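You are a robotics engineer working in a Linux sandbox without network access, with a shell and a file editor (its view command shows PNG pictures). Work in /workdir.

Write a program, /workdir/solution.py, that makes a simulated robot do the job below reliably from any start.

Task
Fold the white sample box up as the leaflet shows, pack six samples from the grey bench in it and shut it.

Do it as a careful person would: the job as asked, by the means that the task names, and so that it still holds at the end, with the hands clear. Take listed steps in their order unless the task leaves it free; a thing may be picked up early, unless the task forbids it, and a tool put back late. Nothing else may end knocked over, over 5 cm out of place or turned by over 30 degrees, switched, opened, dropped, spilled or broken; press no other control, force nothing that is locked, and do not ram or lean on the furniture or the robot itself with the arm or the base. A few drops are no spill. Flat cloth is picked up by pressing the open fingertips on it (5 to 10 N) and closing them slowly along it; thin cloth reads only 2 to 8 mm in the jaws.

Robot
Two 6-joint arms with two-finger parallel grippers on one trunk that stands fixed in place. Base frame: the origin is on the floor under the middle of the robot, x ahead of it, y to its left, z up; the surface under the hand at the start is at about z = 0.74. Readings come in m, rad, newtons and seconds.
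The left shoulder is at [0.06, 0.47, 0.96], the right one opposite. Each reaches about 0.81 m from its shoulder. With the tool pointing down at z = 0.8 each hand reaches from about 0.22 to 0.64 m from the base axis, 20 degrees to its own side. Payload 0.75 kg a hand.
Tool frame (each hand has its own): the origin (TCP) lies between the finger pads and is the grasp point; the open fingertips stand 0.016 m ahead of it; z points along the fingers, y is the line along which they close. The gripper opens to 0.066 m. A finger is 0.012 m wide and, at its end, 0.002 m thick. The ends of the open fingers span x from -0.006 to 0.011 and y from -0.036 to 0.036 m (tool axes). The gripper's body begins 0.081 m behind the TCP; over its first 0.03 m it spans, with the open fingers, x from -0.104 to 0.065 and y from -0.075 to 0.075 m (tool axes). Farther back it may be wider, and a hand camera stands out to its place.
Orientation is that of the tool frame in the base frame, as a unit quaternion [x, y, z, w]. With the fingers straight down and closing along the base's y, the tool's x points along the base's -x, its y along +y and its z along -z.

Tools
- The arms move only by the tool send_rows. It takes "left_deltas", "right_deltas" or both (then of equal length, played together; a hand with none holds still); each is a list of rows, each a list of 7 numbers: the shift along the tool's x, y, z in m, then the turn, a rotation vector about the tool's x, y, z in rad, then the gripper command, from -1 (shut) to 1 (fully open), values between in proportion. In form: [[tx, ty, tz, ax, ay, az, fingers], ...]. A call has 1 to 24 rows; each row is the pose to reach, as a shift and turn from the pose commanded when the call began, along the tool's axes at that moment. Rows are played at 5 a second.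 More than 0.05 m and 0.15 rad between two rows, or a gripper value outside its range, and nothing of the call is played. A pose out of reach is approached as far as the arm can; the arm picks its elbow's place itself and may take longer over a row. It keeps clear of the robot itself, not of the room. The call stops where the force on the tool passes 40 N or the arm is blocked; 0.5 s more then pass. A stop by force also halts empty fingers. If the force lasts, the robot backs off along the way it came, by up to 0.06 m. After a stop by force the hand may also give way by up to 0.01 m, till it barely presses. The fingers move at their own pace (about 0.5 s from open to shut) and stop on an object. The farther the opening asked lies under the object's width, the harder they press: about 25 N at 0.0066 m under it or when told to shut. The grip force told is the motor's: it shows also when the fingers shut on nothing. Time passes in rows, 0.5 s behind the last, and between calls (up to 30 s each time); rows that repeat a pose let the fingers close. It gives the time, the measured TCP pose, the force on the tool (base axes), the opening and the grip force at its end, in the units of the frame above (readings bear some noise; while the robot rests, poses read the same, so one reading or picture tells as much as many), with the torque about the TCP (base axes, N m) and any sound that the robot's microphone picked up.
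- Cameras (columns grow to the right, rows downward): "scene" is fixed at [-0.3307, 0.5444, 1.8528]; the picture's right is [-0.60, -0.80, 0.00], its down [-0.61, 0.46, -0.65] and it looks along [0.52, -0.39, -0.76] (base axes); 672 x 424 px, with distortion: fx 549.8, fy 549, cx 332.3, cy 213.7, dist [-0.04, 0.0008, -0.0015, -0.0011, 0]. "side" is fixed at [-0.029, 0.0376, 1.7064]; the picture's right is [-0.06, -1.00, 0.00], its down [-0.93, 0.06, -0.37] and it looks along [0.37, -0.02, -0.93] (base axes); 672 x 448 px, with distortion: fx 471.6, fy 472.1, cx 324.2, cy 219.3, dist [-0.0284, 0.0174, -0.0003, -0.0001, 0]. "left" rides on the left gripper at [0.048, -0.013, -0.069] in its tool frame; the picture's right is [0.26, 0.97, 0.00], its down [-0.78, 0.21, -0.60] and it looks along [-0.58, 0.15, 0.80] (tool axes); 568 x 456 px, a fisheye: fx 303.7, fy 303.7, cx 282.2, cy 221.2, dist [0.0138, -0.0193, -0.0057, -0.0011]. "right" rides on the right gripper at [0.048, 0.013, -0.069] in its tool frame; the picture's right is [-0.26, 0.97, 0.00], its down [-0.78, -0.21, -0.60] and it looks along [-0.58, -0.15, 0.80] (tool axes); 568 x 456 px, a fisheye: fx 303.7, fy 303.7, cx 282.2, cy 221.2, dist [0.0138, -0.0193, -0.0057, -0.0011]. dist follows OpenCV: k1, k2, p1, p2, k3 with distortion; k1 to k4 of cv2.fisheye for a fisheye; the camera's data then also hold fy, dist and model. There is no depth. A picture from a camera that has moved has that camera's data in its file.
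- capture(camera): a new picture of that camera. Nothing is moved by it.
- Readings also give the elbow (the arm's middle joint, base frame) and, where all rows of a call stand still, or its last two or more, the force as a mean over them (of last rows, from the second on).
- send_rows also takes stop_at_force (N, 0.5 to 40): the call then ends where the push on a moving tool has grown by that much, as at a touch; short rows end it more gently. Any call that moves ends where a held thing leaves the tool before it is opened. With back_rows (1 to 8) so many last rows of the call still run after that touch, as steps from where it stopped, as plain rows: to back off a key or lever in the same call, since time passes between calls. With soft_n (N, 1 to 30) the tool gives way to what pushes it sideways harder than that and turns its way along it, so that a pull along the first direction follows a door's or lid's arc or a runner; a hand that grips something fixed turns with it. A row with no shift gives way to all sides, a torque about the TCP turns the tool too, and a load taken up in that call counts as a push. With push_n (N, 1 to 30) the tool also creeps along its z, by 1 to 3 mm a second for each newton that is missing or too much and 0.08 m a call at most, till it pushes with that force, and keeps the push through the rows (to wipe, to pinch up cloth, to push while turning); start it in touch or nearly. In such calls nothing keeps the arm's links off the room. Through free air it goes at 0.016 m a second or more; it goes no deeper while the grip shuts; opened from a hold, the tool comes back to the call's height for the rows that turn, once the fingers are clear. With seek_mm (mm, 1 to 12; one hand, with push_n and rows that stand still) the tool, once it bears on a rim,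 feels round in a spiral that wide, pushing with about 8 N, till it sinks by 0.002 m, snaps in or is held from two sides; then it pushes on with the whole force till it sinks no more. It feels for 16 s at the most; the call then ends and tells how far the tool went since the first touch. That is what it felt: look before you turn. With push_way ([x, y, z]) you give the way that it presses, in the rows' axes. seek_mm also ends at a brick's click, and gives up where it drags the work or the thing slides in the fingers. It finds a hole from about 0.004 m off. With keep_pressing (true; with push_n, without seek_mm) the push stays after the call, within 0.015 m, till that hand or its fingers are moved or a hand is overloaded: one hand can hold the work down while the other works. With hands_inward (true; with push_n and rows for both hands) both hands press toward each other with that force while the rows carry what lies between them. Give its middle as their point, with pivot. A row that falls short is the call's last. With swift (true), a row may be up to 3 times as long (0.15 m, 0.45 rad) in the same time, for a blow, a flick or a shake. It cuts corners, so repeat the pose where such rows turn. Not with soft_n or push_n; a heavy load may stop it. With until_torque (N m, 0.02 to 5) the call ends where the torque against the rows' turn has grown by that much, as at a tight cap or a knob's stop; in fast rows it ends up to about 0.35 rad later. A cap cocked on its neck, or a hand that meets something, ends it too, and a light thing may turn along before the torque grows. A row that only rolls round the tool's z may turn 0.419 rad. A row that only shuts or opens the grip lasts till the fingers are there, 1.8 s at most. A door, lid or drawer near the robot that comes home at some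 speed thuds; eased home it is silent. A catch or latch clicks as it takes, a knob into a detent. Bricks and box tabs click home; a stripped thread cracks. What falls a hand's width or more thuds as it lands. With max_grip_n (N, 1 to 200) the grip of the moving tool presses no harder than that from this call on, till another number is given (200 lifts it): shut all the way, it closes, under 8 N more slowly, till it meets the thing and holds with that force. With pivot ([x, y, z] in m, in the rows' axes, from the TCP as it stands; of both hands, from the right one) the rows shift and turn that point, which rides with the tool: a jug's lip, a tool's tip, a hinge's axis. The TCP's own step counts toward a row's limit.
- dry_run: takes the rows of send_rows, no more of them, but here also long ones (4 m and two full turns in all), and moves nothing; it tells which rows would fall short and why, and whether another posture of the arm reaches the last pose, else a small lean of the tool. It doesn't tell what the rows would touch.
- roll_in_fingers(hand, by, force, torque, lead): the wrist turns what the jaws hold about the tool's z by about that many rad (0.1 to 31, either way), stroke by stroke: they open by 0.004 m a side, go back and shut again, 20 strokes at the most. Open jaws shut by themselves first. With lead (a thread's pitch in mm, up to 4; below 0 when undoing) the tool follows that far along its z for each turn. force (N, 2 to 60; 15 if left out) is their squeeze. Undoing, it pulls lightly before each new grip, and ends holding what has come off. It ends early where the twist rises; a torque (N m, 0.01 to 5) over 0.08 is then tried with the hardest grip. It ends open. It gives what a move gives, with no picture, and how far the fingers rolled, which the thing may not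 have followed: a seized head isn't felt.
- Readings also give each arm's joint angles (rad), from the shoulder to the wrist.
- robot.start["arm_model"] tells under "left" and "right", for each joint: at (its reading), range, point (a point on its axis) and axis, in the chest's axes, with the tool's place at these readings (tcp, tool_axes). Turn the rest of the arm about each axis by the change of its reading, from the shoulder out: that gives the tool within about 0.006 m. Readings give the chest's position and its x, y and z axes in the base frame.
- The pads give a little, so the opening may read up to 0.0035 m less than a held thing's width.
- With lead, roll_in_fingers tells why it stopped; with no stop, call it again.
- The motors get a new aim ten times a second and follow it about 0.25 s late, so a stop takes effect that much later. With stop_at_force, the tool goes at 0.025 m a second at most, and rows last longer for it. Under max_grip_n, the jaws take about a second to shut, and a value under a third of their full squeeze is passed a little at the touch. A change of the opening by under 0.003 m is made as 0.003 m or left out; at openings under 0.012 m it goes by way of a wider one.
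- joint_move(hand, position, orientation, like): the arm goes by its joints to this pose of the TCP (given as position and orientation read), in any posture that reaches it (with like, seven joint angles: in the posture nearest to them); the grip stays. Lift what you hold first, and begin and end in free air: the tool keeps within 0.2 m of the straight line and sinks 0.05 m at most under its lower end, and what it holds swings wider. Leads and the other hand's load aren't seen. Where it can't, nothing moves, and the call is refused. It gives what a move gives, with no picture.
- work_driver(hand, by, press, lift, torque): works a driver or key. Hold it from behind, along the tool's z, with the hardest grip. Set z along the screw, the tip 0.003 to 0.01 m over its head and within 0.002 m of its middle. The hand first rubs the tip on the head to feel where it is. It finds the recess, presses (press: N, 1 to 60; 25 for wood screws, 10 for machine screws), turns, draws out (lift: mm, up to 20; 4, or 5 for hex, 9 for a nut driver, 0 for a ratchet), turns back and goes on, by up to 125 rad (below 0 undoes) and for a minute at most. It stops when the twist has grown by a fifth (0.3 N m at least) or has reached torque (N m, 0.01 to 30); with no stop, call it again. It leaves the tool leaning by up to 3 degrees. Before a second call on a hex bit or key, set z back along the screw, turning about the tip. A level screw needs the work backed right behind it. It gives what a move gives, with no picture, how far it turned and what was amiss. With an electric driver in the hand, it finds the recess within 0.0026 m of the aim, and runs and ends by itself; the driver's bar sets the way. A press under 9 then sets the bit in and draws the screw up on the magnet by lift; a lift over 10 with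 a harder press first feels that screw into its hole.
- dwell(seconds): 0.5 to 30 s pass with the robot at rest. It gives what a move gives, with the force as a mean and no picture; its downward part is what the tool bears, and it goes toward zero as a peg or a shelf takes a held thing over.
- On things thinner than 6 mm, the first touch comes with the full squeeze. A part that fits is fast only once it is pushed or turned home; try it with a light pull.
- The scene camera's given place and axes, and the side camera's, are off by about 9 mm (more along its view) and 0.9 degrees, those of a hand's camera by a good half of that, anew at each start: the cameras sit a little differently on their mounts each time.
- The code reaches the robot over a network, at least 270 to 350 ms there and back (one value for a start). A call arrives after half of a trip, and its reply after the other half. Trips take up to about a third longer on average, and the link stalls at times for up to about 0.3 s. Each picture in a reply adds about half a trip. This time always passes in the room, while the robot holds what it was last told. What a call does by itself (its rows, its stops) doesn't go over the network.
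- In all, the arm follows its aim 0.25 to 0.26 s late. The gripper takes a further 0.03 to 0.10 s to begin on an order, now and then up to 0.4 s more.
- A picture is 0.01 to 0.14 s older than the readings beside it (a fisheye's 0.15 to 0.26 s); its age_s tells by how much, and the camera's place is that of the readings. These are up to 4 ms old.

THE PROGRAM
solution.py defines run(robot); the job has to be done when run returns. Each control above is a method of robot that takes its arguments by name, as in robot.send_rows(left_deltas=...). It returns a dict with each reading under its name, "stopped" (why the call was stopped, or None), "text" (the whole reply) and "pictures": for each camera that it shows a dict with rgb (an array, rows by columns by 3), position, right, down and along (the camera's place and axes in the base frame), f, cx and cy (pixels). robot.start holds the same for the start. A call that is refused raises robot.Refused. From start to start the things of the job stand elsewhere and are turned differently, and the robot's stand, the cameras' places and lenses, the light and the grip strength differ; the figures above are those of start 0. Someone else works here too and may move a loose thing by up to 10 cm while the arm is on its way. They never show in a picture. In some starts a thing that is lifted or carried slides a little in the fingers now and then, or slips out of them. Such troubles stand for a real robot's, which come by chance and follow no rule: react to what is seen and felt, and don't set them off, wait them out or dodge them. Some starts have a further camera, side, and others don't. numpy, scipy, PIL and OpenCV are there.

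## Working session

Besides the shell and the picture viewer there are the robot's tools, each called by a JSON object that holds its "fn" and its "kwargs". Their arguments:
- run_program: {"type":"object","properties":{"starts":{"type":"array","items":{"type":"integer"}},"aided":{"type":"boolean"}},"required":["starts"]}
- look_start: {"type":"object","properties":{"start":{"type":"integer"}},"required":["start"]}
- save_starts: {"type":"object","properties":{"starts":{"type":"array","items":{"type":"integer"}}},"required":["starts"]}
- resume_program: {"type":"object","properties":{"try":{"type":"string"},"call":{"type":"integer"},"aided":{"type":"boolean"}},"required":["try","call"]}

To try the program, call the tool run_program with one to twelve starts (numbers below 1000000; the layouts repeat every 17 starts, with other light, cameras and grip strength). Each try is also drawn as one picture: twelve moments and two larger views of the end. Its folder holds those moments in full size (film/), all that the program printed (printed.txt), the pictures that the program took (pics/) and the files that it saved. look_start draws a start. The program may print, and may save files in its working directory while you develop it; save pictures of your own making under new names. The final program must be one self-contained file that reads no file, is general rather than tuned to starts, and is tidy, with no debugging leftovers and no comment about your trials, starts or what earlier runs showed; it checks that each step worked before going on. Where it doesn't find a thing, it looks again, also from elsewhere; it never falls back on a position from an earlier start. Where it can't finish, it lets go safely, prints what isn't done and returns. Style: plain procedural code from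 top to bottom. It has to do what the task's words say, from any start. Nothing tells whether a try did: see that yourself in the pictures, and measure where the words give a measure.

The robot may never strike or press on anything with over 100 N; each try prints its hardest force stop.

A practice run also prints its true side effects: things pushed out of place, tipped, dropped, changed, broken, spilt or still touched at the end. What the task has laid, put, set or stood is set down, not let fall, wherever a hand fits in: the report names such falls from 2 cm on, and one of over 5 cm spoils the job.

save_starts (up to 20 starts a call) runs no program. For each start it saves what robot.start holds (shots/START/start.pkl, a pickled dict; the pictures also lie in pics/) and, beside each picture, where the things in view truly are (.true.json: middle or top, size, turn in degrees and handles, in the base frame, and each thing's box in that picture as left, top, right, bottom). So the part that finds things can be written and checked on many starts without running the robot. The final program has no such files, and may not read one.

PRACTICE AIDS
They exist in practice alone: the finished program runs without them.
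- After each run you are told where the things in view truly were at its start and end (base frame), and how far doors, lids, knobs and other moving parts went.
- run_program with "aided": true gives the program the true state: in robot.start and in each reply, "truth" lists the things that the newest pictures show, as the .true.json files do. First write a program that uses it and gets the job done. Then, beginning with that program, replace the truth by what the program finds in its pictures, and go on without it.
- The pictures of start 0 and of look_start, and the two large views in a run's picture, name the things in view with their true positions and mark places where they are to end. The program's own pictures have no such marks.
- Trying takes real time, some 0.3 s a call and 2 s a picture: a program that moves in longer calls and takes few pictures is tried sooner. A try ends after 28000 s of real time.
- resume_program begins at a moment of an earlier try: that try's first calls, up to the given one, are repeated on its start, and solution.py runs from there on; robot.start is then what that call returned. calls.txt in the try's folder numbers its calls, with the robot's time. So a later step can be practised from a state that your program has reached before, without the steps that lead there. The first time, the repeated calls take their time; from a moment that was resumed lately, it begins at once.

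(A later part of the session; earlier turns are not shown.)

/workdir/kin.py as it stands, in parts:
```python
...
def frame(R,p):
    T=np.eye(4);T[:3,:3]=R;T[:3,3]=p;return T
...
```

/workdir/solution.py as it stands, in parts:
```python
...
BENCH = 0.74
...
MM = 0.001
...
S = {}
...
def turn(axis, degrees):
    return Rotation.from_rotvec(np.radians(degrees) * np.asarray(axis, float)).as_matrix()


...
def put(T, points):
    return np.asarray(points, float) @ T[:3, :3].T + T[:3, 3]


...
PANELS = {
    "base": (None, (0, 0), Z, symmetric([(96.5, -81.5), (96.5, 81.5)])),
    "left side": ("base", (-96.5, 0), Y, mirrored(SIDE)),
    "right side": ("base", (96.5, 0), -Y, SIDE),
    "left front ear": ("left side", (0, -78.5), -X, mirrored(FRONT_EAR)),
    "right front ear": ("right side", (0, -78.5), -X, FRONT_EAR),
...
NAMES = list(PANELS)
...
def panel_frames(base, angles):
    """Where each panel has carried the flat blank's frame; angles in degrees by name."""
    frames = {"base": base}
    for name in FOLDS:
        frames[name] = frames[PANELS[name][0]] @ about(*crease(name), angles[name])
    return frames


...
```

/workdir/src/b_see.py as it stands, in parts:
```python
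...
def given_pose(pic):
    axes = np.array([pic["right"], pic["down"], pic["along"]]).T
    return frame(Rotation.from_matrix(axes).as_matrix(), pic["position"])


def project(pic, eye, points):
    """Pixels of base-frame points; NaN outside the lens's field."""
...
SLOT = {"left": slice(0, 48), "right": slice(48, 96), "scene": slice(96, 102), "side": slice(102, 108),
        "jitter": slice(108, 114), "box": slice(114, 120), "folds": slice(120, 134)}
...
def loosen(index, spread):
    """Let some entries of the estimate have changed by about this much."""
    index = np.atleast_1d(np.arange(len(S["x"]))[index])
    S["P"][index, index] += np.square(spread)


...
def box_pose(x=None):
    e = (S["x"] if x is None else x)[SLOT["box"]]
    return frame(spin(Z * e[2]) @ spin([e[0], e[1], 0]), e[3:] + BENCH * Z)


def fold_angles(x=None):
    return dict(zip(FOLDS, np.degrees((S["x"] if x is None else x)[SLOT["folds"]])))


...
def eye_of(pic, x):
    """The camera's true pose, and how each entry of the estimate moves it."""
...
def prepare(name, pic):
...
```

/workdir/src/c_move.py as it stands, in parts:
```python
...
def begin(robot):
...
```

```bash
cd /workdir; cat src/b_see.py; cat src/x_dev.py; cat build.sh; cat res.py; cat exp.py
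```

```text
# ---------------------------------------------------------------- cameras

def given_pose(pic):
    axes = np.array([pic["right"], pic["down"], pic["along"]]).T
    return frame(Rotation.from_matrix(axes).as_matrix(), pic["position"])


def project(pic, eye, points):
    """Pixels of base-frame points; NaN outside the lens's field."""
    c, k = put(inv(eye), points), pic["dist"]
    r = np.hypot(c[..., 0], c[..., 1]) + 1e-12
    angle = np.arctan2(r, c[..., 2])
    if pic["model"] == "fisheye":
        scale = np.where(angle < 1.03, angle * np.polyval([k[3], k[2], k[1], k[0], 1], angle ** 2) / r, np.nan)
        x, y = c[..., 0] * scale, c[..., 1] * scale
    else:
        depth = np.where(angle < 0.95, c[..., 2], np.nan)
        a, b = c[..., 0] / depth, c[..., 1] / depth
        r2 = a * a + b * b
        scale = np.polyval([k[4], k[1], k[0], 1], r2)
        x = a * scale + 2 * k[2] * a * b + k[3] * (r2 + 2 * a * a)
        y = b * scale + k[2] * (r2 + 2 * b * b) + 2 * k[3] * a * b
    return np.stack([pic["f"] * x + pic["cx"], pic["fy"] * y + pic["cy"]], -1)


def pixel_slopes(pic, eye, points):
    """Pixels of points, and their change per metre along each base axis."""
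    pixels = project(pic, eye, points)
    return pixels, np.stack([project(pic, eye, points + 1e-5 * a) - pixels for a in np.eye(3)], -1) / 1e-5


def sample(image, pixels):
    return ndimage.map_coordinates(image, np.nan_to_num(pixels[..., ::-1], nan=-9).T, order=1, cval=np.nan).T


# ---------------------------------------------------------------- one estimate of arms, cameras and box

SLOT = {"left": slice(0, 48), "right": slice(48, 96), "scene": slice(96, 102), "side": slice(102, 108),
        "jitter": slice(108, 114), "box": slice(114, 120), "folds": slice(120, 134)}
FINGER_EDGES = np.array([[[8.7, 0.1, 16], [13.6, 10.5, -8.2]], [[-1.7, 0, 16], [6.6, 0.1, 16]],
                         [[-19.9, 5.3, -37.2], [-1.7, 0, 16]]]) * MM


def begin_estimate():
    arm = np.tile(np.r_[np.full(3, 0.006), np.full(3, 0.0012)], (8, 1))
    arm[:6, :3] += 0.04 * np.array(AXES)
    arm[0] += [0.008, 0.008, 0, 0.003, 0.003, 0.003]
    arm[7] = [0.008] * 3 + [0.0035] * 3
    fixed = [0.015] * 3 + [0.01] * 3
    spread = np.r_[arm.ravel(), arm.ravel(), fixed, fixed, np.zeros(6), 1e-4, 1e-4, 0.05, 0.02, 0.02, 1e-4, np.full(14, 0.002)]
    S["x"], S["P"] = np.zeros(len(spread)), np.diag(spread ** 2)


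def loosen(index, spread):
    """Let some entries of the estimate have changed by about this much."""
    index = np.atleast_1d(np.arange(len(S["x"]))[index])
    S["P"][index, index] += np.square(spread)


def fold_slot(name):
    return SLOT["folds"].start + FOLDS.index(name)


def box_pose(x=None):
    e = (S["x"] if x is None else x)[SLOT["box"]]
    return frame(spin(Z * e[2]) @ spin([e[0], e[1], 0]), e[3:] + BENCH * Z)


def fold_angles(x=None):
    return dict(zip(FOLDS, np.degrees((S["x"] if x is None else x)[SLOT["folds"]])))


def true_tool(hand, q):
    return chain(hand, q, S["x"][SLOT[hand]])[-1]


def eye_of(pic, x):
    """The camera's true pose, and how each entry of the estimate moves it."""
    name, motion = pic["camera"], np.zeros((6, len(x)))
    e = x[SLOT[name]]
    if name in HANDS:
        frames = chain(name, pic["joints"], e)
        frames.append(frames[-1] @ S["mount"][name] @ small(e[42:]))
    else:
        frames = [given_pose(pic) @ small(e)]
    motion[:, SLOT[name]] = np.hstack([twists(T) for T in frames])
    motion[:, SLOT["jitter"]] = twists(frames[-1])
    return frames[-1] @ small(x[SLOT["jitter"]]), motion


def prepare(name, pic):
    pic = dict(pic, camera=name, grey=cv2.GaussianBlur(pic["rgb"].min(2).astype(np.float32), (0, 0), 0.7))
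    pic["white"] = np.percentile(pic["grey"], 98)
    if name in HANDS:
        pic["joints"] = joints_for(name, given_pose(pic) @ inv(S["mount"][name]), S["q"][name])
        pic["width"] = S["reply"][name + "_width"]
    return pic


def find_steps(pic, pixels, normals, reach, fits):
    """Along each normal, the offset of the strongest fall in brightness that `fits` (inner, outer level)."""
    offsets = np.arange(-np.max(reach) - 3, np.max(reach) + 3.01, 0.5)
    grey = sample(pic["grey"], pixels[:, None] + offsets[None, :, None] * normals[:, None]) / pic["white"]
    offsets = offsets[6:-6]
    fall = np.nan_to_num(grey[:, 4:-8] - grey[:, 8:-4])
    peaks = np.where(fits(grey[:, :-12], grey[:, 12:]) & (fall >= np.roll(fall, 1, 1)) & (fall > np.roll(fall, -1, 1)), fall, 0)
    peaks[:, [0, -1]] = 0
    peaks *= np.clip(1.0 - 0.6 * (offsets / np.reshape(reach, (-1, 1))) ** 2, 0, 1) * (abs(offsets) <= np.reshape(reach, (-1, 1)))
    k, i = peaks.argmax(1).clip(1, len(offsets) - 2), np.arange(len(pixels))
    a, b, c = fall[i, k - 1], fall[i, k], fall[i, k + 1]
    return offsets[k] + np.clip(0.25 * (a - c) / (a - 2 * b + c - 1e-9), -0.5, 0.5), peaks[i, k] > 0.04


def box_edges(pic, x):
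    """The box's outline against the bench as the estimate x has it: pixels, normals, and their slopes by x."""
    eye, eye_motion = eye_of(pic, x)
    frames = panel_frames(box_pose(x), fold_angles(x))
    T = np.array([frames[name] for name in NAMES])[RIM_PANEL]
    points = np.einsum("nij,nj->ni", T[:, :3, :3], RIM_PLACE) + T[:, :3, 3]
    outward, face = np.einsum("nij,nj->ni", T[:, :3, :3], RIM_NORMAL), T[:, :3, 2]
    sight = points - eye[:3, 3]
    across = unit(np.cross(sight, np.cross(outward, face)))
    across *= np.sign((across * outward).sum(1))[:, None]
    points = points + face * CARD / 2 * np.sign((across * face).sum(1))[:, None]
    distance = np.linalg.norm(sight, axis=1)
    beside = unit(points + across * np.maximum(3.5 * distance / pic["f"], 0.002)[:, None] - eye[:3, 3])
    keep = np.isinf(first_hit(frames, eye[:3, 3], beside)[0]) & np.isinf(first_hit(frames, eye[:3, 3], unit(points + across * 0.0008 - eye[:3, 3]))[0])
    pixels, slopes = pixel_slopes(pic, eye, points)
    height, width = pic["grey"].shape
    keep &= (pixels > 4).all(1) & (pixels < [width - 5, height - 5]).all(1)
    points, pixels, slopes, panel = points[keep], pixels[keep], slopes[keep], RIM_PANEL[keep]
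    along = np.einsum("nij,nj->ni", slopes, np.cross(outward, face)[keep])
    normals = unit(along[:, ::-1] * [1, -1])
    normals *= np.sign(np.einsum("ni,nij,nj->n", normals, slopes, across[keep]))[:, None]
    pull = np.einsum("ni,nij->nj", normals, slopes)
    wrench = np.c_[np.cross(points, pull), pull]
    J = -wrench @ eye_motion
    J[:, SLOT["box"]] = wrench @ np.c_[twists(frames["base"])[:, :3], twists(np.eye(4))[:, 3:]]
    for j, name in enumerate(FOLDS):
        point, axis = crease(name)
        axis = frames[name][:3, :3] @ axis
        J[:, fold_slot(name)] = wrench @ np.r_[axis, np.cross(put(frames[name], point), axis)] * CARRIES[panel, j]
    return pixels, normals, J, panel


def card_step(inner, outer):
    return (inner > 0.45) & (outer < 0.8 * inner) & (outer > 0.13)


def finger_edges(pic, x):
    """The outline of a hand's own fingertips in its camera."""
    name = pic["camera"]
    eye = S["mount"][name] @ small(x[SLOT[name]][42:])
    points, ways = [], []
    for side in (-1, 1):
        for (a, b), count in zip(FINGER_EDGES if pic["width"] > 0.01 else FINGER_EDGES[:1], (12, 5, 12)):
            for t in np.linspace(0.15, 0.9, count):
                points.append((a + (b - a) * t + Y * pic["width"] / 2) * [1, side, 1])
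                ways.append((b - a) * [1, side, 1] * side)
    points = np.array(points)
    pixels, slopes = pixel_slopes(pic, eye, points)
    normals = unit(np.einsum("nij,nj->ni", slopes, ways)[:, ::-1] * [-1, 1])
    pull = np.einsum("ni,nij->nj", normals, slopes)
    J = np.zeros((len(points), len(x)))
    J[:, SLOT[name].stop - 6:SLOT[name].stop] = -np.c_[np.cross(points, pull), pull] @ twists(eye)
    return pixels, normals, J, np.zeros(len(points), int)


def finger_step(inner, outer):
    return (outer < 0.4) & (inner > 1.6 * outer)


def fit(pic, edges, fits, reaches, guess=None, noise=0.8):
    """Match model edges with the picture, from coarse to fine. Gives the new estimate and what matched."""
    prior, P = S["x"].copy(), S["P"].copy()
    jitter = SLOT["jitter"]
    prior[jitter], P[jitter], P[:, jitter] = 0, 0, 0
    P[jitter, jitter] = np.diag(np.square([0.0015] * 3 + [0.0004] * 3))
    x = prior.copy() if guess is None else guess.copy()
    for reach in reaches:
        pixels, normals, J, panel = edges(pic, x)
        if len(pixels) < 8:
            return dict(x=prior, P=P, panel=panel, good=np.zeros(len(panel), bool), pixels=pixels)
        miss, found = find_steps(pic, pixels, normals, reach, fits)
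        new = x
        for _ in range(4):
            weight = found / (1 + ((miss - J @ (new - x)) / (reach / (2 if new is x else 5))) ** 2) / max(noise, reach / 5) ** 2
            gain = np.linalg.solve(np.eye(len(x)) + P @ (J.T * weight) @ J, P)
            new = prior + gain @ (J.T @ (weight * (miss + J @ (x - prior))))
        good = found & (abs(miss - J @ (new - x)) < 1.2)
        x = new
    return dict(x=x, P=(gain + gain.T) / 2, panel=panel, good=good, pixels=pixels)


def accept(result):
    S["x"], S["P"] = result["x"], result["P"]


def best_guess(pic, tries=1500):
    """Among estimates drawn from the uncertainty, the one whose outline best parts white from dark."""
    pixels, normals, J, _ = box_edges(pic, S["x"])
    if len(pixels) < 8:
        return S["x"]
    white = cv2.GaussianBlur(np.clip((pic["grey"] / pic["white"] - 0.45) / 0.25, 0, 1), (0, 0), 2)
    values, vectors = np.linalg.eigh(S["P"])
    draws = vectors * np.sqrt(values.clip(0)) @ np.random.default_rng(0).normal(size=(len(values), tries))
    best = np.zeros(len(values))
    for scale in (1, 0.5, 0.25, 0.1):
        steps = best[:, None] + draws * scale * np.linspace(0, 1.2, tries)
        at = pixels[::2, None] + normals[::2, None] * (J[::2] @ steps)[..., None]
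        edge = normals[::2, None] * 4
        best = steps[:, np.nansum(sample(white, at - edge) - sample(white, at + edge), 0).argmax()]
    return S["x"] + best


import pickle
np.set_printoptions(precision=1, suppress=True, linewidth=200)
LOG = []
RESUME = None
FROM = None
TR = {}


def truth(reply=None):
    for t in (reply or S["reply"]).get("truth", []):
        if t["name"].startswith("white sample box"):
            TR[t["name"][17:] or "base"] = dict(t, clock=S["reply"]["clock"])
    return TR


def true_angles():
    return {n: t["now"] for n, t in truth().items() if "now" in t}


def tell(label, hand=None, names=()):
    t = truth()
    b = t["base"]
    s = f"{S['reply']['clock']:.0f}s {label}: box {b['centre'][0]*1000:.0f},{b['centre'][1]*1000:.0f},{b['yaw']:.0f}" + (f" t{b['tilt']}" if b["tilt"] else "") + " " + " ".join(
        "".join(w[0] for w in n.split()) + ("" if v["clock"] == S["reply"]["clock"] else "?") + f"={v['now']:.0f}" for n, v in t.items() if "now" in v and (abs(v["now"]) > 0.6 or n in names))
    fmt = lambda v, d=1: ",".join(f"{x:.{d}f}" for x in v)
    for h in ([hand] if isinstance(hand, str) else hand or []):
        B = inv(box_pose())
        s += f" |{h[0]} {fmt(put(B @ where(h), TIP) * 1000, 0)} lag {fmt((put(B @ where(h), TIP) - put(B @ meant(h), TIP)) * 1000)} w{S['reply'][h + '_width'] * 1000:.1f} g{S['reply'][h + '_grasp_force']:.0f} F{fmt(np.array(S['reply'][h + '_force']) @ B[:3, :3].T, 0)}"
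    print(s)


_note = note
def note(reply):
    _note(reply)
    for line in reply["text"].split("\n"):
        if not line.startswith(("left_", "right_", "chest", "clock", "left joints", "right joints", "stops so far")):
            print("   ##", line[:200])
    LOG.append(dict(r={k: v for k, v in reply.items() if k != "pictures"}, q=dict(S["q"]), aim=dict(S["aim"]), goal=dict(S["goal"])))
    return reply


_picture = picture
def picture(name):
    reply = S["robot"].capture(camera=name)
    truth(reply)
    pic = prepare(name, reply["pictures"][name])
    LOG.append(dict(pic={k: v for k, v in pic.items() if k != "grey"}, x=S["x"].copy(), P=S["P"].copy(), truth=reply.get("truth"), mount=S["mount"], clock=S["reply"]["clock"]))
    return pic


def dump():
    pickle.dump(LOG, open("log.pkl", "wb"))


def learn(pic):
    if pic["camera"] in HANDS:
        accept(fit(pic, finger_edges, finger_step, (20, 12, 6, 3, 3), noise=1))
    r = fit(pic, box_edges, card_step, (12, 8, 5, 3, 3), best_guess(pic))
    if r["good"].sum() > 50:
        accept(r)
    return r


def dev_start(robot, hands=HANDS):
    begin(robot)
    b = truth()["base"]
    S["x"][SLOT["box"]] = [0, 0, np.radians(b["yaw"]), *b["centre"][:2], 0]
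    S["P"][116:119, 116:119] = np.diag([0.004, 0.0003, 0.0003]) ** 2
    for h in HANDS:
        learn(prepare(h, robot.start["pictures"][h]))
    c = box_pose()[:3, 3]
    for h in HANDS:
        swing(h, where(h))
    move("right", pose_at([0.3, -0.25, 0.98], -Z, Y))
    for h in hands:
        if h == "left":
            views = [(c + [-0.03, 0, 0], 0.2, -Z + 0.3 * X * 0, Y), (c + [0, 0.03, 0], 0.2, -Z - 0.3 * Y, X), (c + [-0.02, 0.02, 0], 0.19, -Z + 0.4 * X, X + Y), (c, 0.2, -Z - 0.2 * Y, Y - X)]
        else:
            move("left", pose_at([0.35, 0.4, 0.98], -Z, Y))
            f = put(box_pose(), [0, -0.1, 0])
            views = [(f, 0.24, -Z + 0.6 * Y + 0.3 * X, Y - X), (f, 0.25, -Z + 0.7 * Y + 0.2 * X, Y), (f, 0.26, -Z + 0.4 * Y + 0.3 * X, 0.3 * Y - X)]
        for v in views:
            T = view_pose(h, *v)
            if slack(solve(h, T, S["goal"][h])) < 0.05:
                print("view out of reach")
                continue
            move(h, T)
            r = learn(picture(h))
    if "right" in hands:
        move("right", pose_at([0.3, -0.25, 0.98], -Z, Y))
    else:
        move("left", pose_at([0.35, 0.5, 0.98], -Z, Y))
    for n in ("scene", "side"):
        learn(picture(n))


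class Counting:
    def __init__(self, robot):
        self.robot, self.start, self.Refused = robot, robot.start, robot.Refused

    def __getattr__(self, name):
        def call(**kw):
            CALLS[0] += 1
            return getattr(self.robot, name)(**kw)
        return call


CALLS = [0]
CKPT = {}


def checkpoint(label):
    CKPT[label] = (CALLS[0], pickle.dumps({k: v for k, v in S.items() if k != "robot"}), pickle.dumps(TR))
    print("ckpt", label, CALLS[0])


def restore(robot):
    import base64, zlib
    CALLS[0], state, tr = pickle.loads(zlib.decompress(base64.b64decode(RESUME)))
    S.update(pickle.loads(state), robot=robot)
    TR.update(pickle.loads(tr))


def run(robot):
    robot = Counting(robot)
    try:
        if RESUME:
            restore(robot)
        experiment(robot)
    finally:
        dump()
        pickle.dump(CKPT, open("ckpt.pkl", "wb"))


CENTRES = np.array([(.417,.175),(.374,.135),(.465,.236),(.448,.249),(.448,.206),(.485,.177),(.41,.166),(.389,.145),(.353,.279),(.435,.215),(.404,.239),(.48,.226),(.533,.207),(.498,.181),(.397,.266),(.396,.194),(.404,.22)])


def layout(robot):
    return int(np.linalg.norm(CENTRES - truth(robot.start)["base"]["centre"][:2], axis=1).argmin())


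def two_tips(a, b, xdir):
    y = unit(b - a)
    return pose_at((a + b) / 2, np.cross(xdir, y), y), np.linalg.norm(b - a)
#!/bin/bash
cd /workdir; cat src/[a-w]_*.py src/x_dev.py ${1:-exp.py} > solution.py; python3 -m py_compile solution.py
# python3 res.py RUN START LABEL : build solution.py that resumes from that checkpoint
import sys,glob,pickle,base64,zlib,subprocess
subprocess.run(['./build.sh']+sys.argv[4:])
d=glob.glob(f'runs/{int(sys.argv[1]):03d}_start{sys.argv[2]}')[0]
c=pickle.load(open(d+'/ckpt.pkl','rb'))[sys.argv[3]]
st=pickle.loads(c[1]); st['reply']={k:v for k,v in st['reply'].items() if k!='pictures'}
c=(c[0],pickle.dumps(st),c[2])
open('solution.py','a').write(f'\n\nRESUME = "{base64.b64encode(zlib.compress(pickle.dumps(c))).decode()}"\nFROM = "{sys.argv[3]}"\n')
print('try',d[5:],'call',c[0])

def true_box():
    t = truth(); b = t["base"]
    return frame(turn(Z, b["yaw"]), [*b["centre"][:2], BENCH])


def experiment(robot):
    h = "left"
    ang = lambda: true_angles()["left side"]
    for top, wait in ((150, 0), (150, 30), (165, 0), (180, 0), (180, 10)):
        B = true_box(); O = put(B, [-0.0965, 0, 0.0015]); out = -B[:3, 0]
        way = lambda t: out * np.cos(np.radians(t)) + Z * np.sin(np.radians(t))
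        at = lambda t, r: pose_at(O + way(t) * r * MM, -way(t), way(t + 90))
        def outer(t, r, tool, w, force=0):
            tip = O + way(t) * r * MM - way(t + 90) * 0.0015
            return row(pose_at(tip + way(tool + 90) * w * MM / 2, -way(tool), way(tool + 90)), w * MM, way(t + 90) * force, tip)
        t0 = ang()
        move(h, at(t0, 65), 0.036); move(h, at(t0, 26), step=0.01)
        play({h: [row(meant(h), w) for w in (0.024, 0.012, 0, 0, 0)]})
        play({h: [row(at(t, 26), 0, -Z * 3) for t in np.linspace(t0, 133, 12)]}); tell("grip", h)
        play({h: [outer(133 + 7 * k, 26, 133 - 48 * k, 3 + 50 * k, 4) for k in np.linspace(0, 1, 14)[1:]]}); tell("rolled", h)
        play({h: [outer(t, 26, 85, 53, 5) for t in np.linspace(140, top, 10)]}); tell(f"down {top}", h); picture("left")
        if wait:
            note(robot.dwell(seconds=wait))
        play({h: [outer(t, 26, 85, 53) for t in np.linspace(top, 75, 20)]})
        move(h, shifted(meant(h), Z * 0.05)); tell("rest")
    checkpoint("folded")
```

```bash
cd /workdir; tail -80 runs/011_start11/solution.py; ls runs; ls runs/011_start11; cat shots/11/*scene*.true.json 2>/dev/null | head -5; ls shots/11 shots/11/pics; nproc; free -g
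```

```text
CENTRES = np.array([(.417,.175),(.374,.135),(.465,.236),(.448,.249),(.448,.206),(.485,.177),(.41,.166),(.389,.145),(.353,.279),(.435,.215),(.404,.239),(.48,.226),(.533,.207),(.498,.181),(.397,.266),(.396,.194),(.404,.22)])


def layout(robot):
    return int(np.linalg.norm(CENTRES - truth(robot.start)["base"]["centre"][:2], axis=1).argmin())


def two_tips(a, b, xdir):
    y = unit(b - a)
    return pose_at((a + b) / 2, np.cross(xdir, y), y), np.linalg.norm(b - a)

def experiment(robot):
    dev_start(robot, ["left"])
    v = layout(robot)
    B = box_pose(); h = "left"
    P = lambda x, y, z: put(B, np.array([x, y, z]) * MM)
    ax = B[:3, :3]
    move(h, pose_at(P(-110, 0, 80), -Z, ax[:, 0]))
    def outer_row(x, z, tau, w, force=0, share=0):
        t = np.radians(tau); o = np.array([x, 0, z]); i = o - w * np.array([-np.cos(t), 0, np.sin(t)])
        return row(two_tips(P(*o), P(*i), ax[:, 1])[0], w * MM, -Z * force, P(*(o + (i - o) * share)))
    r = outer_row(-144.5, 5, -2.7, 66)
    move(h, r[0], r[1]); settle(h, r[0])
    play({h: [outer_row(-144.5, z, -2.7, 66, f, 0.5) for z, f in ((2, 0), (0, 0), (0, 4), (0, 7))] + [outer_row(-144.5, 0, -2.7, w, 7, 0.6) for w in (63, 60, 59, 59)]}); tell("edge", h)
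    press = {4: 14, 11: 20}.get(v, 17)
    w0 = S["reply"]["left_width"] * 1000
    x0 = (put(inv(B) @ where(h), TIP) * 1000)[0] - w0 / 2
    play({h: [outer_row(x0, 0, -2.7, w0, f, 0.8) for f in (10, press)]}); tell("press", h)
    a = w0 - 45
    xc = x0 + 45
    def pose(tau, w, lead, force=press):
        t = np.radians(tau)
        inner = np.array([xc + a, 0, 3.0 + 1.5 * np.sin(max(t, 0))])
        return row(two_tips(P(*(inner + max(w, 0.1) * np.array([-np.cos(t), 0, np.sin(t)]))), P(*inner), ax[:, 1])[0], (w - lead) * MM, -Z * force, P(*inner))
    def edge(theta):
        t = np.radians(theta)
        return np.array([a + 45 * np.cos(t) + 1.5 * np.sin(t), -1.5 + 45 * np.sin(t) - 1.5 * np.cos(t)])
    def hold(theta, depth):
        e = edge(theta); d = np.linalg.norm(e)
        return np.degrees(np.arctan2(e[1], e[0]) - np.arcsin(depth / d)), np.sqrt(d * d - depth * depth) - 0.087 * depth
    def width(theta, tau):
        e = edge(theta); t = np.radians(tau)
        depth = e[1] * np.cos(t) - e[0] * np.sin(t)
        return e[0] * np.cos(t) + e[1] * np.sin(t) - 0.087 * depth, depth
    cur = list(hold(0, 0))
    def go(points, lead=0, force=press, **kw):
        rows = []
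        for tau, w in points:
            n = int(max(abs(tau - cur[0]) / 2.5, abs(w - cur[1]) / 3)) + 1
            for k in range(n):
                t, ww = cur[0] + (tau - cur[0]) * (k + 1) / n, cur[1] + (w - cur[1]) * (k + 1) / n
                rows.append(pose(t, ww, lead, force))
            cur[:] = tau, w
        if not play({h: rows}, **kw): raise Stuck
    ang = lambda: true_angles()["left side"]
    go([hold(0, 0)] * 3, 4); tell("squeeze", h)
    go([hold(t, 0) for t in range(2, 18, 2)], 4.5); tell("lift", h)
    go([hold(t, 0) for t in range(18, 36, 2)], 5); tell("lift", h)
    go([hold(t, 0) for t in range(32, 20, -3)], 3); tell("back", h)
    go([(cur[0], 66), (0, 66)], force=6); tell("level", h); picture("left")
    t0 = ang()
    if t0 < 3: return
    w, depth = width(t0, 0)
    go([(0, w)] * 3, 4); tell("squeeze", h)
    go([hold(t, depth) for t in np.arange(t0, 70, 3)], 4); tell(f"lift {cur[0]:.0f}", h); picture("left")
    go([hold(t, depth) for t in np.arange(66, 50, -3)], 2)
    go([(cur[0], 62), (0, 62)], force=6); tell("level", h); picture("left")
    if ang() < 30: return
    for top in (90, 110, 130):
        t0 = ang()
        path = []
        for t in np.arange(t0, top + 0.1, 2.5):
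            tau = max(0, t - 82, min(t - t0, t - 50) * 0.5)
            path.append((tau, width(t, tau)[0]))
        go(path, 2); tell(f"fold {top} {cur[0]:.0f} {cur[1]:.0f}", h); picture("left")
        go([(cur[0], 45), (0, 52)], force=6); tell("level", h)
    move(h, shifted(meant(h), Z * 0.1)); picture("side"); picture("scene"); tell("away", h)
    note(robot.dwell(seconds=30)); tell("wait")
002_start0
003_start1
004_start1
004_start7
005_start1
006_start4
007_start11
007_start3
007_start4
008_start11
008_start4
009_start11
009_start4
010_start11
010_start4
011_start11
011_start4
012_start11
013_start11
014_start11
calls.txt
ckpt.pkl
film
film.png
log.pkl
pics
printed.txt
solution.py
shots/11:
pics
start.pkl

shots/11/pics:
000_left.json
000_left.png
000_left.true.json
000_right.json
000_right.png
000_right.true.json
000_scene.json
000_scene.png
000_scene.true.json
000_side.json
000_side.png
000_side.true.json
2
               total        used        free      shared  buff/cache   available
Mem:               3           0           3           0           0           3
Swap:              0           0           0
```

View /workdir/start0/pics/000_side.png

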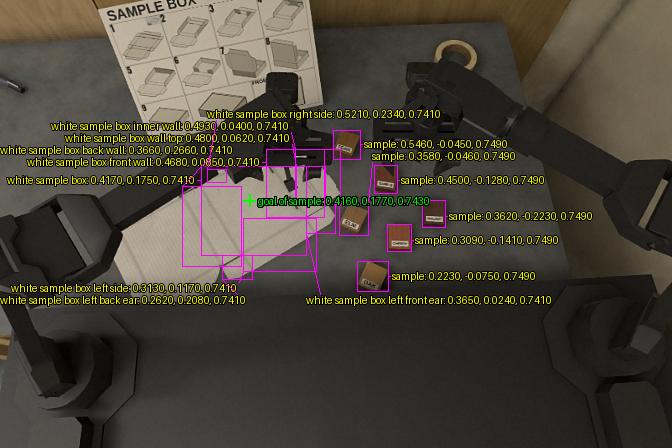

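View /workdir/start0/pics/000_scene.png

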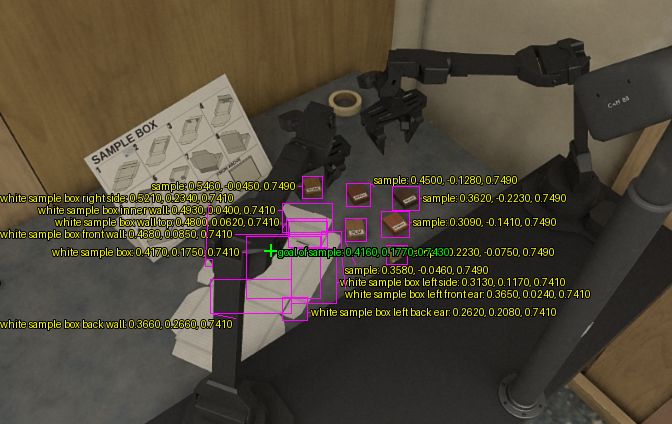

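```bash
cd /workdir; cat runs/014_start11/printed.txt | cut -c1-200; python3 - <<'E'
import json
t=json.load(open('shots/11/pics/000_side.true.json'))
for x in (t if isinstance(t,list) else t.get('things',t)):
    print(x)
E
```

```text
147s grip: box 490,236,3 ls=132 |l -69,7,20 lag 0.2,-1.0,-0.0 w2.0 g29 F-11,5,7
150s rolled: box 514,239,5 ls=84 |l -40,10,20 lag 2.4,1.3,-1.9 w52.6 g1 F7,-4,-4
153s down 150: box 517,239,5 ls=82 |l -38,10,15 lag 1.4,0.8,-2.7 w52.6 g0 F-9,5,3
160s rest: box 518,239,6 ls=73
168s grip: box 519,238,6 ls=132 |l -41,3,19 lag -1.1,-2.4,-1.1 w2.0 g29 F-15,6,5
172s rolled: box 541,246,8 ls=86 |l -11,11,19 lag 2.1,2.8,-2.6 w53.4 g0 F9,-6,-3
175s down 150: box 543,246,7 ls=84 |l -10,10,15 lag 0.4,2.3,-2.7 w53.4 g0 F-10,5,3
213s rest: box 544,245,8 ls=74
   ## left hand out of reach, approached as far as the arm can: row 12 (row 12: joint 2 at its end (1 is at the shoulder); short by 0.003 m and 0.052 rad)
221s grip: box 543,247,8 ls=129 |l -16,6,22 lag 0.0,0.0,0.0 w2.0 g29 F-15,6,7
224s rolled: box 572,254,6 ls=88 |l 20,18,22 lag 6.5,6.1,0.4 w53.0 g0 F9,-5,-4
227s down 165: box 575,253,6 ls=84 |l 23,16,12 lag 3.9,3.3,-0.1 w53.0 g1 F-7,2,4
234s rest: box 575,253,7 ls=75
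   ## left hand out of reach, approached as far as the arm can: row 11 (row 11: joint 2 at its end (1 is at the shoulder); short by 0.004 m and 0.087 rad)
242s grip: box 579,258,8 ls=121 |l 18,20,26 lag 0.0,0.0,0.0 w2.0 g29 F-16,6,4
   ## left hand out of reach, approached as far as the arm can: row 1 (row 1: joint 2 at its end (1 is at the shoulder); short by 0.006 m and 0.087 rad)
244s rolled: box 580,259,8 ls=112 |l 15,20,26 lag 0.0,0.0,0.0 w8.2 g1 F-9,3,4
Traceback (most recent call last):
  File "solution.py", line 702, in run
    experiment(robot)
    ~~~~~~~~~~^^^^^^^
  File "solution.py", line 739, in experiment
    play({h: [outer(t, 26, 85, 53, 5) for t in np.linspace(140, top, 10)]}); tell(f"down {top}", h); picture("left")
    ~~~~^^^^^^^^^^^^^^^^^^^^^^^^^^^^^^^^^^^^^^^^^^^^^^^^^^^^^^^^^^^^^^^^^^^
  File "solution.py", line 526, in play
    reply = note(S["robot"].send_rows(**rows, **options))
                 ~~~~~~~~~~~~~~~~~~~~^^^^^^^^^^^^^^^^^^^
  File "solution.py", line 677, in call
    return getattr(self.robot, name)(**kw)
           ~~~~~~~~~~~~~~~~~~~~~~~~~^^^^^^
Refused: row 1 steps farther than a row can; nothing moved
{'name': 'white sample box', 'centre': [0.48, 0.226, 0.741], 'size': [0.193, 0.163, 0.003], 'yaw': 1.0, 'tilt': 0, 'foot_top_z': [0.74, 0.743], 'box': [351, 205, 450, 313]}
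{'name': 'sample', 'centre': [0.414, -0.045, 0.749], 'size': [0.046, 0.056, 0.018], 'yaw': -101.0, 'tilt': 0, 'foot_top_z': [0.74, 0.758], 'box': [256, 242, 279, 271]}
{'name': 'white sample box inside', 'top': [0.48, 0.228, 0.743], 'size': [0.166, 0.126], 'yaw': 1.0}
{'name': 'sample', 'centre': [0.547, -0.108, 0.749], 'size': [0.046, 0.056, 0.018], 'yaw': -69.0, 'tilt': 0, 'foot_top_z': [0.74, 0.758], 'box': [233, 308, 268, 345]}
{'name': 'sample', 'centre': [0.347, -0.136, 0.749], 'size': [0.046, 0.056, 0.018], 'yaw': -111.0, 'tilt': 0, 'foot_top_z': [0.74, 0.758], 'box': [206, 221, 233, 250]}
{'name': 'sample', 'centre': [0.313, -0.037, 0.749], 'size': [0.046, 0.056, 0.018], 'yaw': -60.0, 'tilt': 0, 'foot_top_z': [0.74, 0.758], 'box': [244, 193, 278, 227]}
{'name': 'sample', 'centre': [0.462, -0.192, 0.749], 'size': [0.046, 0.056, 0.018], 'yaw': -83.0, 'tilt': 0, 'foot_top_z': [0.74, 0.758], 'box': [188, 278, 218, 312]}
{'name': 'sample', 'centre': [0.551, -0.187, 0.749], 'size': [0.046, 0.056, 0.018], 'yaw': -87.0, 'tilt': 0, 'foot_top_z': [0.74, 0.758], 'box': [198, 320, 229, 354]}
{'name': 'white sample box left front ear', 'centre': [0.362, 0.118, 0.741], 'handles': [[0.372, 0.096, 0.741]], 'moves': 'turns', 'axis': [-1.0, -0.01, 0.0], 'pivot': [0.361, 0.147, 0.741], 'now': -0.0, 'shut_open': [90.0, 0.0], 'box': [323, 204, 352, 229]}
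{'name': 'white sample box left side', 'centre': [0.361, 0.225, 0.741], 'moves': 'turns', 'axis': [-0.01, 1.0, 0.0], 'pivot': [0.384, 0.225, 0.741], 'now': 0.0, 'shut_open': [90.0, 0.0], 'box': [347, 186, 423, 223]}
{'name': 'white sample box front wall', 'centre': [0.481, 0.122, 0.741], 'moves': 'turns', 'axis': [-1.0, -0.01, 0.0], 'pivot': [0.481, 0.145, 0.741], 'now': -0.0, 'shut_open': [90.0, 0.0], 'box': [330, 224, 374, 319]}
{'name': 'white sample box wall top', 'centre': [0.482, 0.096, 0.741], 'moves': 'turns', 'axis': [-1.0, -0.01, 0.0], 'pivot': [0.482, 0.1, 0.741], 'now': -0.0, 'shut_open': [90.0, 0.0], 'box': [328, 229, 353, 317]}
{'name': 'white sample box inner wall', 'centre': [0.482, 0.071, 0.741], 'handles': [[0.482, 0.057, 0.741]], 'moves': 'turns', 'axis': [-1.0, -0.01, 0.0], 'pivot': [0.482, 0.093, 0.741], 'now': 0.0, 'shut_open': [90.0, 0.0], 'box': [308, 230, 349, 320]}
{'name': 'white sample box left back ear', 'centre': [0.36, 0.329, 0.741], 'handles': [[0.369, 0.348, 0.741]], 'moves': 'turns', 'axis': [1.0, 0.01, 0.0], 'pivot': [0.36, 0.303, 0.741], 'now': 0.0, 'shut_open': [90.0, 0.0], 'box': [418, 184, 445, 204]}
{'name': 'white sample box back wall', 'centre': [0.479, 0.331, 0.741], 'moves': 'turns', 'axis': [1.0, 0.01, 0.0], 'pivot': [0.48, 0.308, 0.741], 'now': -0.0, 'shut_open': [90.0, 0.0], 'box': [424, 201, 471, 293]}
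{'name': 'white sample box right front ear', 'centre': [0.6, 0.121, 0.741], 'handles': [[0.596, 0.098, 0.741]], 'moves': 'turns', 'axis': [-1.0, -0.01, 0.0], 'pivot': [0.601, 0.149, 0.741], 'now': -0.0, 'shut_open': [90.0, 0.0], 'box': [349, 314, 381, 337]}
```

```bash
cd /workdir
python3 - <<'E'
import cv2,numpy as np
ims=[]
for s in (0,2,5,8,12,13):
    im=cv2.imread(f'shots/{s}/pics/000_right.png'); ims.append(im)
cv2.imwrite('tmp/a.png',np.vstack([np.hstack(ims[:3]),np.hstack(ims[3:])]))
E
cat dev.py | head -50; cat mont.py
```

```text
import json,glob,pickle,os
import numpy as np,cv2
from scipy.spatial.transform import Rotation as Rot
np.set_printoptions(precision=4,suppress=True,linewidth=180)
def rundir(n,start=None):
    return sorted(glob.glob(f'/workdir/runs/{n:03d}_start{"*" if start is None else start}'))[0]
def loadpic(path):
    p=json.load(open(path[:-4]+'.json'))
    for k in ('position','right','down','along','dist'): p[k]=np.array(p[k],float)
    p['rgb']=cv2.imread(path)[:,:,::-1].copy()
    return p
def pose_of(p):
    T=np.eye(4);R=np.array([p['right'],p['down'],p['along']]).T
    T[:3,:3]=Rot.from_matrix(R).as_matrix();T[:3,3]=p['position'];return T
def proj(p,X,T=None):
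    T=pose_of(p) if T is None else T
    c=(np.asarray(X)-T[:3,3])@T[:3,:3]
    d=p['dist']
    if p['model']=='fisheye':
        r=np.hypot(c[...,0],c[...,1])+1e-12;th=np.arctan2(r,c[...,2]);t2=th*th
        s=th*(1+t2*(d[0]+t2*(d[1]+t2*(d[2]+t2*d[3]))))/r
        s=np.where(th>1.35,1e3,s)
        x,y=c[...,0]*s,c[...,1]*s
    else:
        a,b=c[...,0]/c[...,2],c[...,1]/c[...,2];r2=a*a+b*b;k=1+r2*(d[0]+r2*(d[1]+r2*d[4]))
        x=a*k+2*d[2]*a*b+d[3]*(r2+2*a*a);y=b*k+d[2]*(r2+2*b*b)+2*d[3]*a*b
    return np.stack([p['f']*x+p['cx'],p['fy']*y+p['cy']],-1)
def rays(p,uv):
    uv=np.asarray(uv,float).reshape(-1,1,2)
    K=np.array([[p['f'],0,p['cx']],[0,p['fy'],p['cy']],[0,0,1]])
    if p['model']=='fisheye': n=cv2.fisheye.undistortPoints(uv,K,p['dist'])
    else: n=cv2.undistortPoints(uv,K,p['dist'])
    v=np.c_[n.reshape(-1,2),np.ones(len(uv))]
    return v/np.linalg.norm(v,axis=1,keepdims=True)
def boxT(c,yaw):
    T=np.eye(4);T[:3,:3]=Rot.from_euler('z',yaw,degrees=True).as_matrix();T[:3,3]=c;return T
def rect(p,B,T=None,z=0.003,xr=(-.16,.16),yr=(-.2,.34),res=0.0005):
    xs=np.arange(xr[0],xr[1],res);ys=np.arange(yr[0],yr[1],res)
    Y,X=np.meshgrid(ys,xs)
    P=np.stack([X,Y,0*X+z],-1)@B[:3,:3].T+B[:3,3]
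    uv=proj(p,P,T).astype(np.float32)
    return cv2.remap(p['rgb'][:,:,::-1].copy(),uv[...,0],uv[...,1],cv2.INTER_CUBIC)
import sys,cv2,numpy as np,glob,os
def montage(files,cols=3,scale=1.0,out='tmp/a.png',gamma=1.0,labels=None):
    ims=[]
    for i,f in enumerate(files):
        im=cv2.imread(f) if isinstance(f,str) else f
        if gamma!=1: im=(255*(im/255.)**gamma).astype(np.uint8)
        im=cv2.resize(im,None,fx=scale,fy=scale,interpolation=cv2.INTER_AREA if scale<1 else cv2.INTER_CUBIC)
        lab=labels[i] if labels else (os.path.basename(f)[:-4] if isinstance(f,str) else '')
        cv2.putText(im,lab,(3,14),0,0.5,(0,255,255),1)
        ims.append(im)
    H=max(i.shape[0] for i in ims);W=max(i.shape[1] for i in ims)
    ims=[cv2.copyMakeBorder(i,0,H-i.shape[0],0,W-i.shape[1],cv2.BORDER_CONSTANT) for i in ims]
    while len(ims)%cols: ims.append(ims[0]*0)
    cv2.imwrite(out,np.vstack([np.hstack(ims[r:r+cols]) for r in range(0,len(ims),cols)]))
if __name__=='__main__':
    run=glob.glob(f'runs/{int(sys.argv[1]):03d}_*')[0]
    cols=int(sys.argv[2]);scale=float(sys.argv[3]);gamma=float(sys.argv[4])
    files=[]
    for p in sys.argv[5:]:
        files+=sorted(glob.glob(f'{run}/pics/{p}*.png')) or sorted(glob.glob(f'{run}/{p}*.png'))
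    montage(files,cols,scale,gamma=gamma)
```

View /workdir/tmp/a.png

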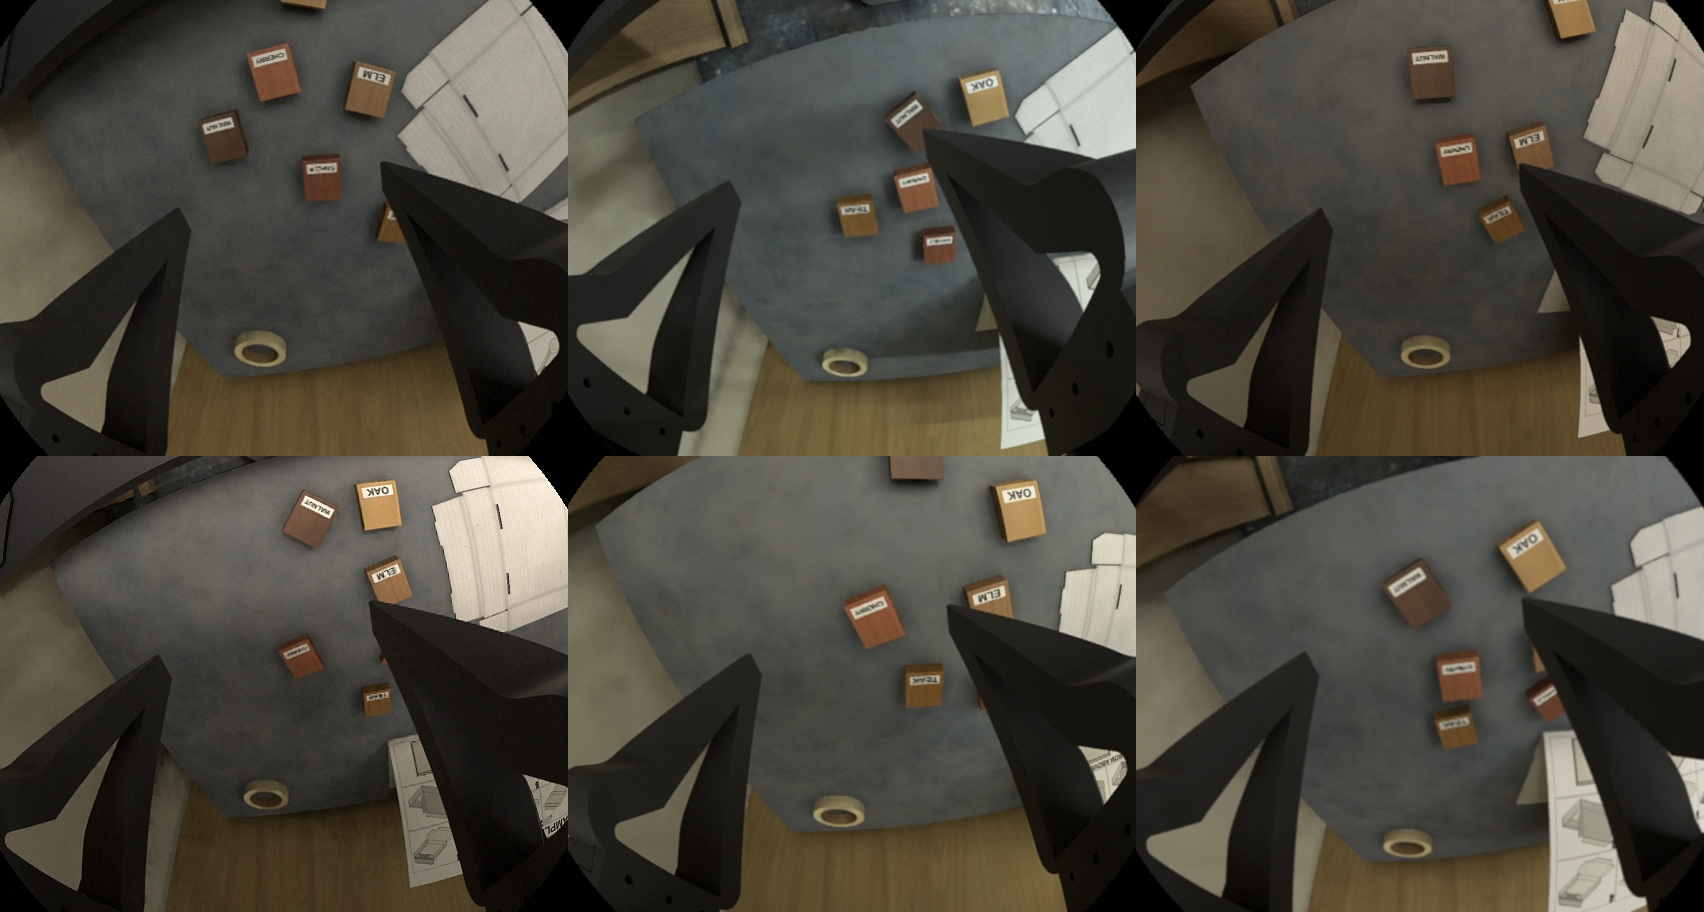

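```bash
cd /workdir; cat > src/bb_find.py <<'E'


# ---------------------------------------------------------------- finding things

CELL = 0.002
GRID = np.stack(np.meshgrid(np.arange(0.05, 0.85, CELL), np.arange(-0.55, 0.75, CELL), indexing="ij"), -1)
SAMPLE = np.array([0.046, 0.056, 0.018])


def from_above(pic, image, height=0.0, coarse=1):
    """An image of this camera laid out on a level plane over the bench; zero where it isn't seen."""
    grid = GRID[::coarse, ::coarse]
    pixels = project(pic, eye_of(pic, S["x"])[0], np.dstack([grid, np.full(grid.shape[:2], BENCH + height)]))
    return cv2.remap(image.astype(np.float32), np.nan_to_num(pixels, nan=-9).astype(np.float32), None, cv2.INTER_LINEAR)


def search_box(pics, yaws):
    """Put the box where its shape covers most white and least grey in these pictures."""
    levels = [from_above(pic, np.interp(pic["grey"] / pic["white"], [0.15, 0.28, 0.5, 0.68], [0, -1, -1, 1]), coarse=3) for pic in pics]
    centre, best = box_pose()[:3, 3], (-np.inf,)
    for yaw in yaws:
        frames, score = panel_frames(frame(turn(Z, yaw), centre), fold_angles()), 0
        for pic, level in zip(pics, levels):
            eye, shape = given_pose(pic)[:3, 3], np.zeros((141, 141), np.float32)
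            for name in NAMES:
                corners = put(frames[name], np.c_[np.array(PANELS[name][3]) * MM, np.zeros(len(PANELS[name][3]))])
                shadow = eye + (corners - eye) * ((BENCH - eye[2]) / np.minimum(corners[:, 2:] - eye[2], -0.02))
                cv2.fillPoly(shape, [np.round((shadow - centre)[:, 1::-1] / (3 * CELL) + 70).astype(np.int32)], 1)
            ring = cv2.dilate(shape, np.ones((9, 9))) - shape
            score = score + cv2.filter2D(level, -1, shape - ring, borderType=cv2.BORDER_CONSTANT)
        score[GRID[::3, ::3, 0] > 0.63] = -np.inf
        cell = np.unravel_index(score.argmax(), score.shape)
        best = max(best, (score[cell], yaw, *GRID[::3, ::3][cell]))
    S["x"][SLOT["box"]] = [0, 0, np.radians(best[1]), best[2], best[3], 0]
    forget_box(0.015, 3)


def forget_box(shift, degrees):
    """The box may have slid and turned by about this much."""
    loosen(SLOT["box"], [0, 0, np.radians(degrees), shift, shift, 0])


def samples_in(pic):
    """The labelled wooden blocks in a picture, as frames on the bench with x across their short side."""
    colour = cv2.GaussianBlur(pic["rgb"].astype(np.float32), (0, 0), 1) + 8
    warmth = np.log(colour[..., 0] / colour[..., 2])
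    lit = (pic["grey"] > 0.25 * pic["white"]) & (warmth < np.percentile(warmth, 70))
    wood = warmth > np.median(warmth[lit]) + 0.27
    top, foot = (from_above(pic, wood, height) > 0.5 for height in (SAMPLE[2], 0))
    bright = from_above(pic, pic["grey"], SAMPLE[2])
    solid = [ndimage.binary_fill_holes(ndimage.binary_closing(mask, iterations=2)) for mask in (top, foot)]
    labels, count = ndimage.label(ndimage.binary_opening(solid[0] & solid[1], iterations=2))
    found = []
    for k in range(1, count + 1):
        blob = labels == k
        centre, size, angle = cv2.minAreaRect(np.argwhere(blob).astype(np.float32))
        size = (np.array(size) + 0.5) * CELL
        if abs(np.sort(size) - SAMPLE[:2]).max() < 0.009 and blob.sum() * CELL ** 2 > 0.75 * size.prod():
            label = blob & (bright > 1.6 * np.median(bright[blob]))
            if label.sum() > 15:
                yaw = angle + 90 * (size[0] > size[1])
                found.append(frame(turn(Z, yaw), [*(GRID[0, 0] + CELL * np.array(centre)), BENCH]))
    return found
E
cat > t_find.py <<'E'
import glob,pickle,json,sys,time
exec(''.join(open(f).read() for f in sorted(glob.glob('src/[a-c]*_*.py'))))
class R: pass
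for s in range(17):
    r=R(); r.start=pickle.load(open(f'shots/{s}/start.pkl','rb')); begin(r)
    tr={}
    for f in glob.glob(f'shots/{s}/pics/*.true.json'):
        for t in json.load(open(f)):
            if t['name'] in('sample','white sample box'): tr[(t['name'],*t['centre'])]=t
    b=[t for t in tr.values() if t['name']!='sample'][0]; sm=[t for t in tr.values() if t['name']=='sample']
    pics=[prepare(n,p) for n,p in r.start['pictures'].items()]
    S['x'][SLOT['box']]=[0,0,0,.4,.2,0]
    t0=time.time(); search_box(pics,range(-48,49,4)); e=S['x'][SLOT['box']]
    out=f"{s} box err {np.round((e[3:5]-b['centre'][:2])*1000)} {np.degrees(e[2])-b['yaw']:.0f} {time.time()-t0:.1f}s n={len(sm)}"
    for p in pics:
        f=samples_in(p); errs=[]
        for T in f:
            t=min(sm,key=lambda t:np.linalg.norm(T[:2,3]-t['centre'][:2]))
            errs.append((round(np.linalg.norm(T[:2,3]-t['centre'][:2])*1000),round((np.degrees(np.arctan2(T[1,0],T[0,0]))-t['yaw']+90)%180-90)))
        out+=f" | {p['camera']} {len(f)} "+(f"{max(e[0] for e in errs)},{max(abs(e[1]) for e in errs)}" if errs else "")
    print(out)
E
sed -i 's#src/\[a-w\]_\*.py#src/[a-w]*_*.py#' build.sh; ls src/[a-w]*_*.py; python3 t_find.py
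```

```text
src/a_geom.py
src/b_see.py
src/bb_find.py
src/c_move.pyTraceback (most recent call last):
  File "/workdir/t_find.py", line 9, in <module>
    if t['name'] in('sample','white sample box'): tr[(t['name'],*t['centre'])]=t
       ~^^^^^^^^
TypeError: string indices must be integers, not 'str'
```

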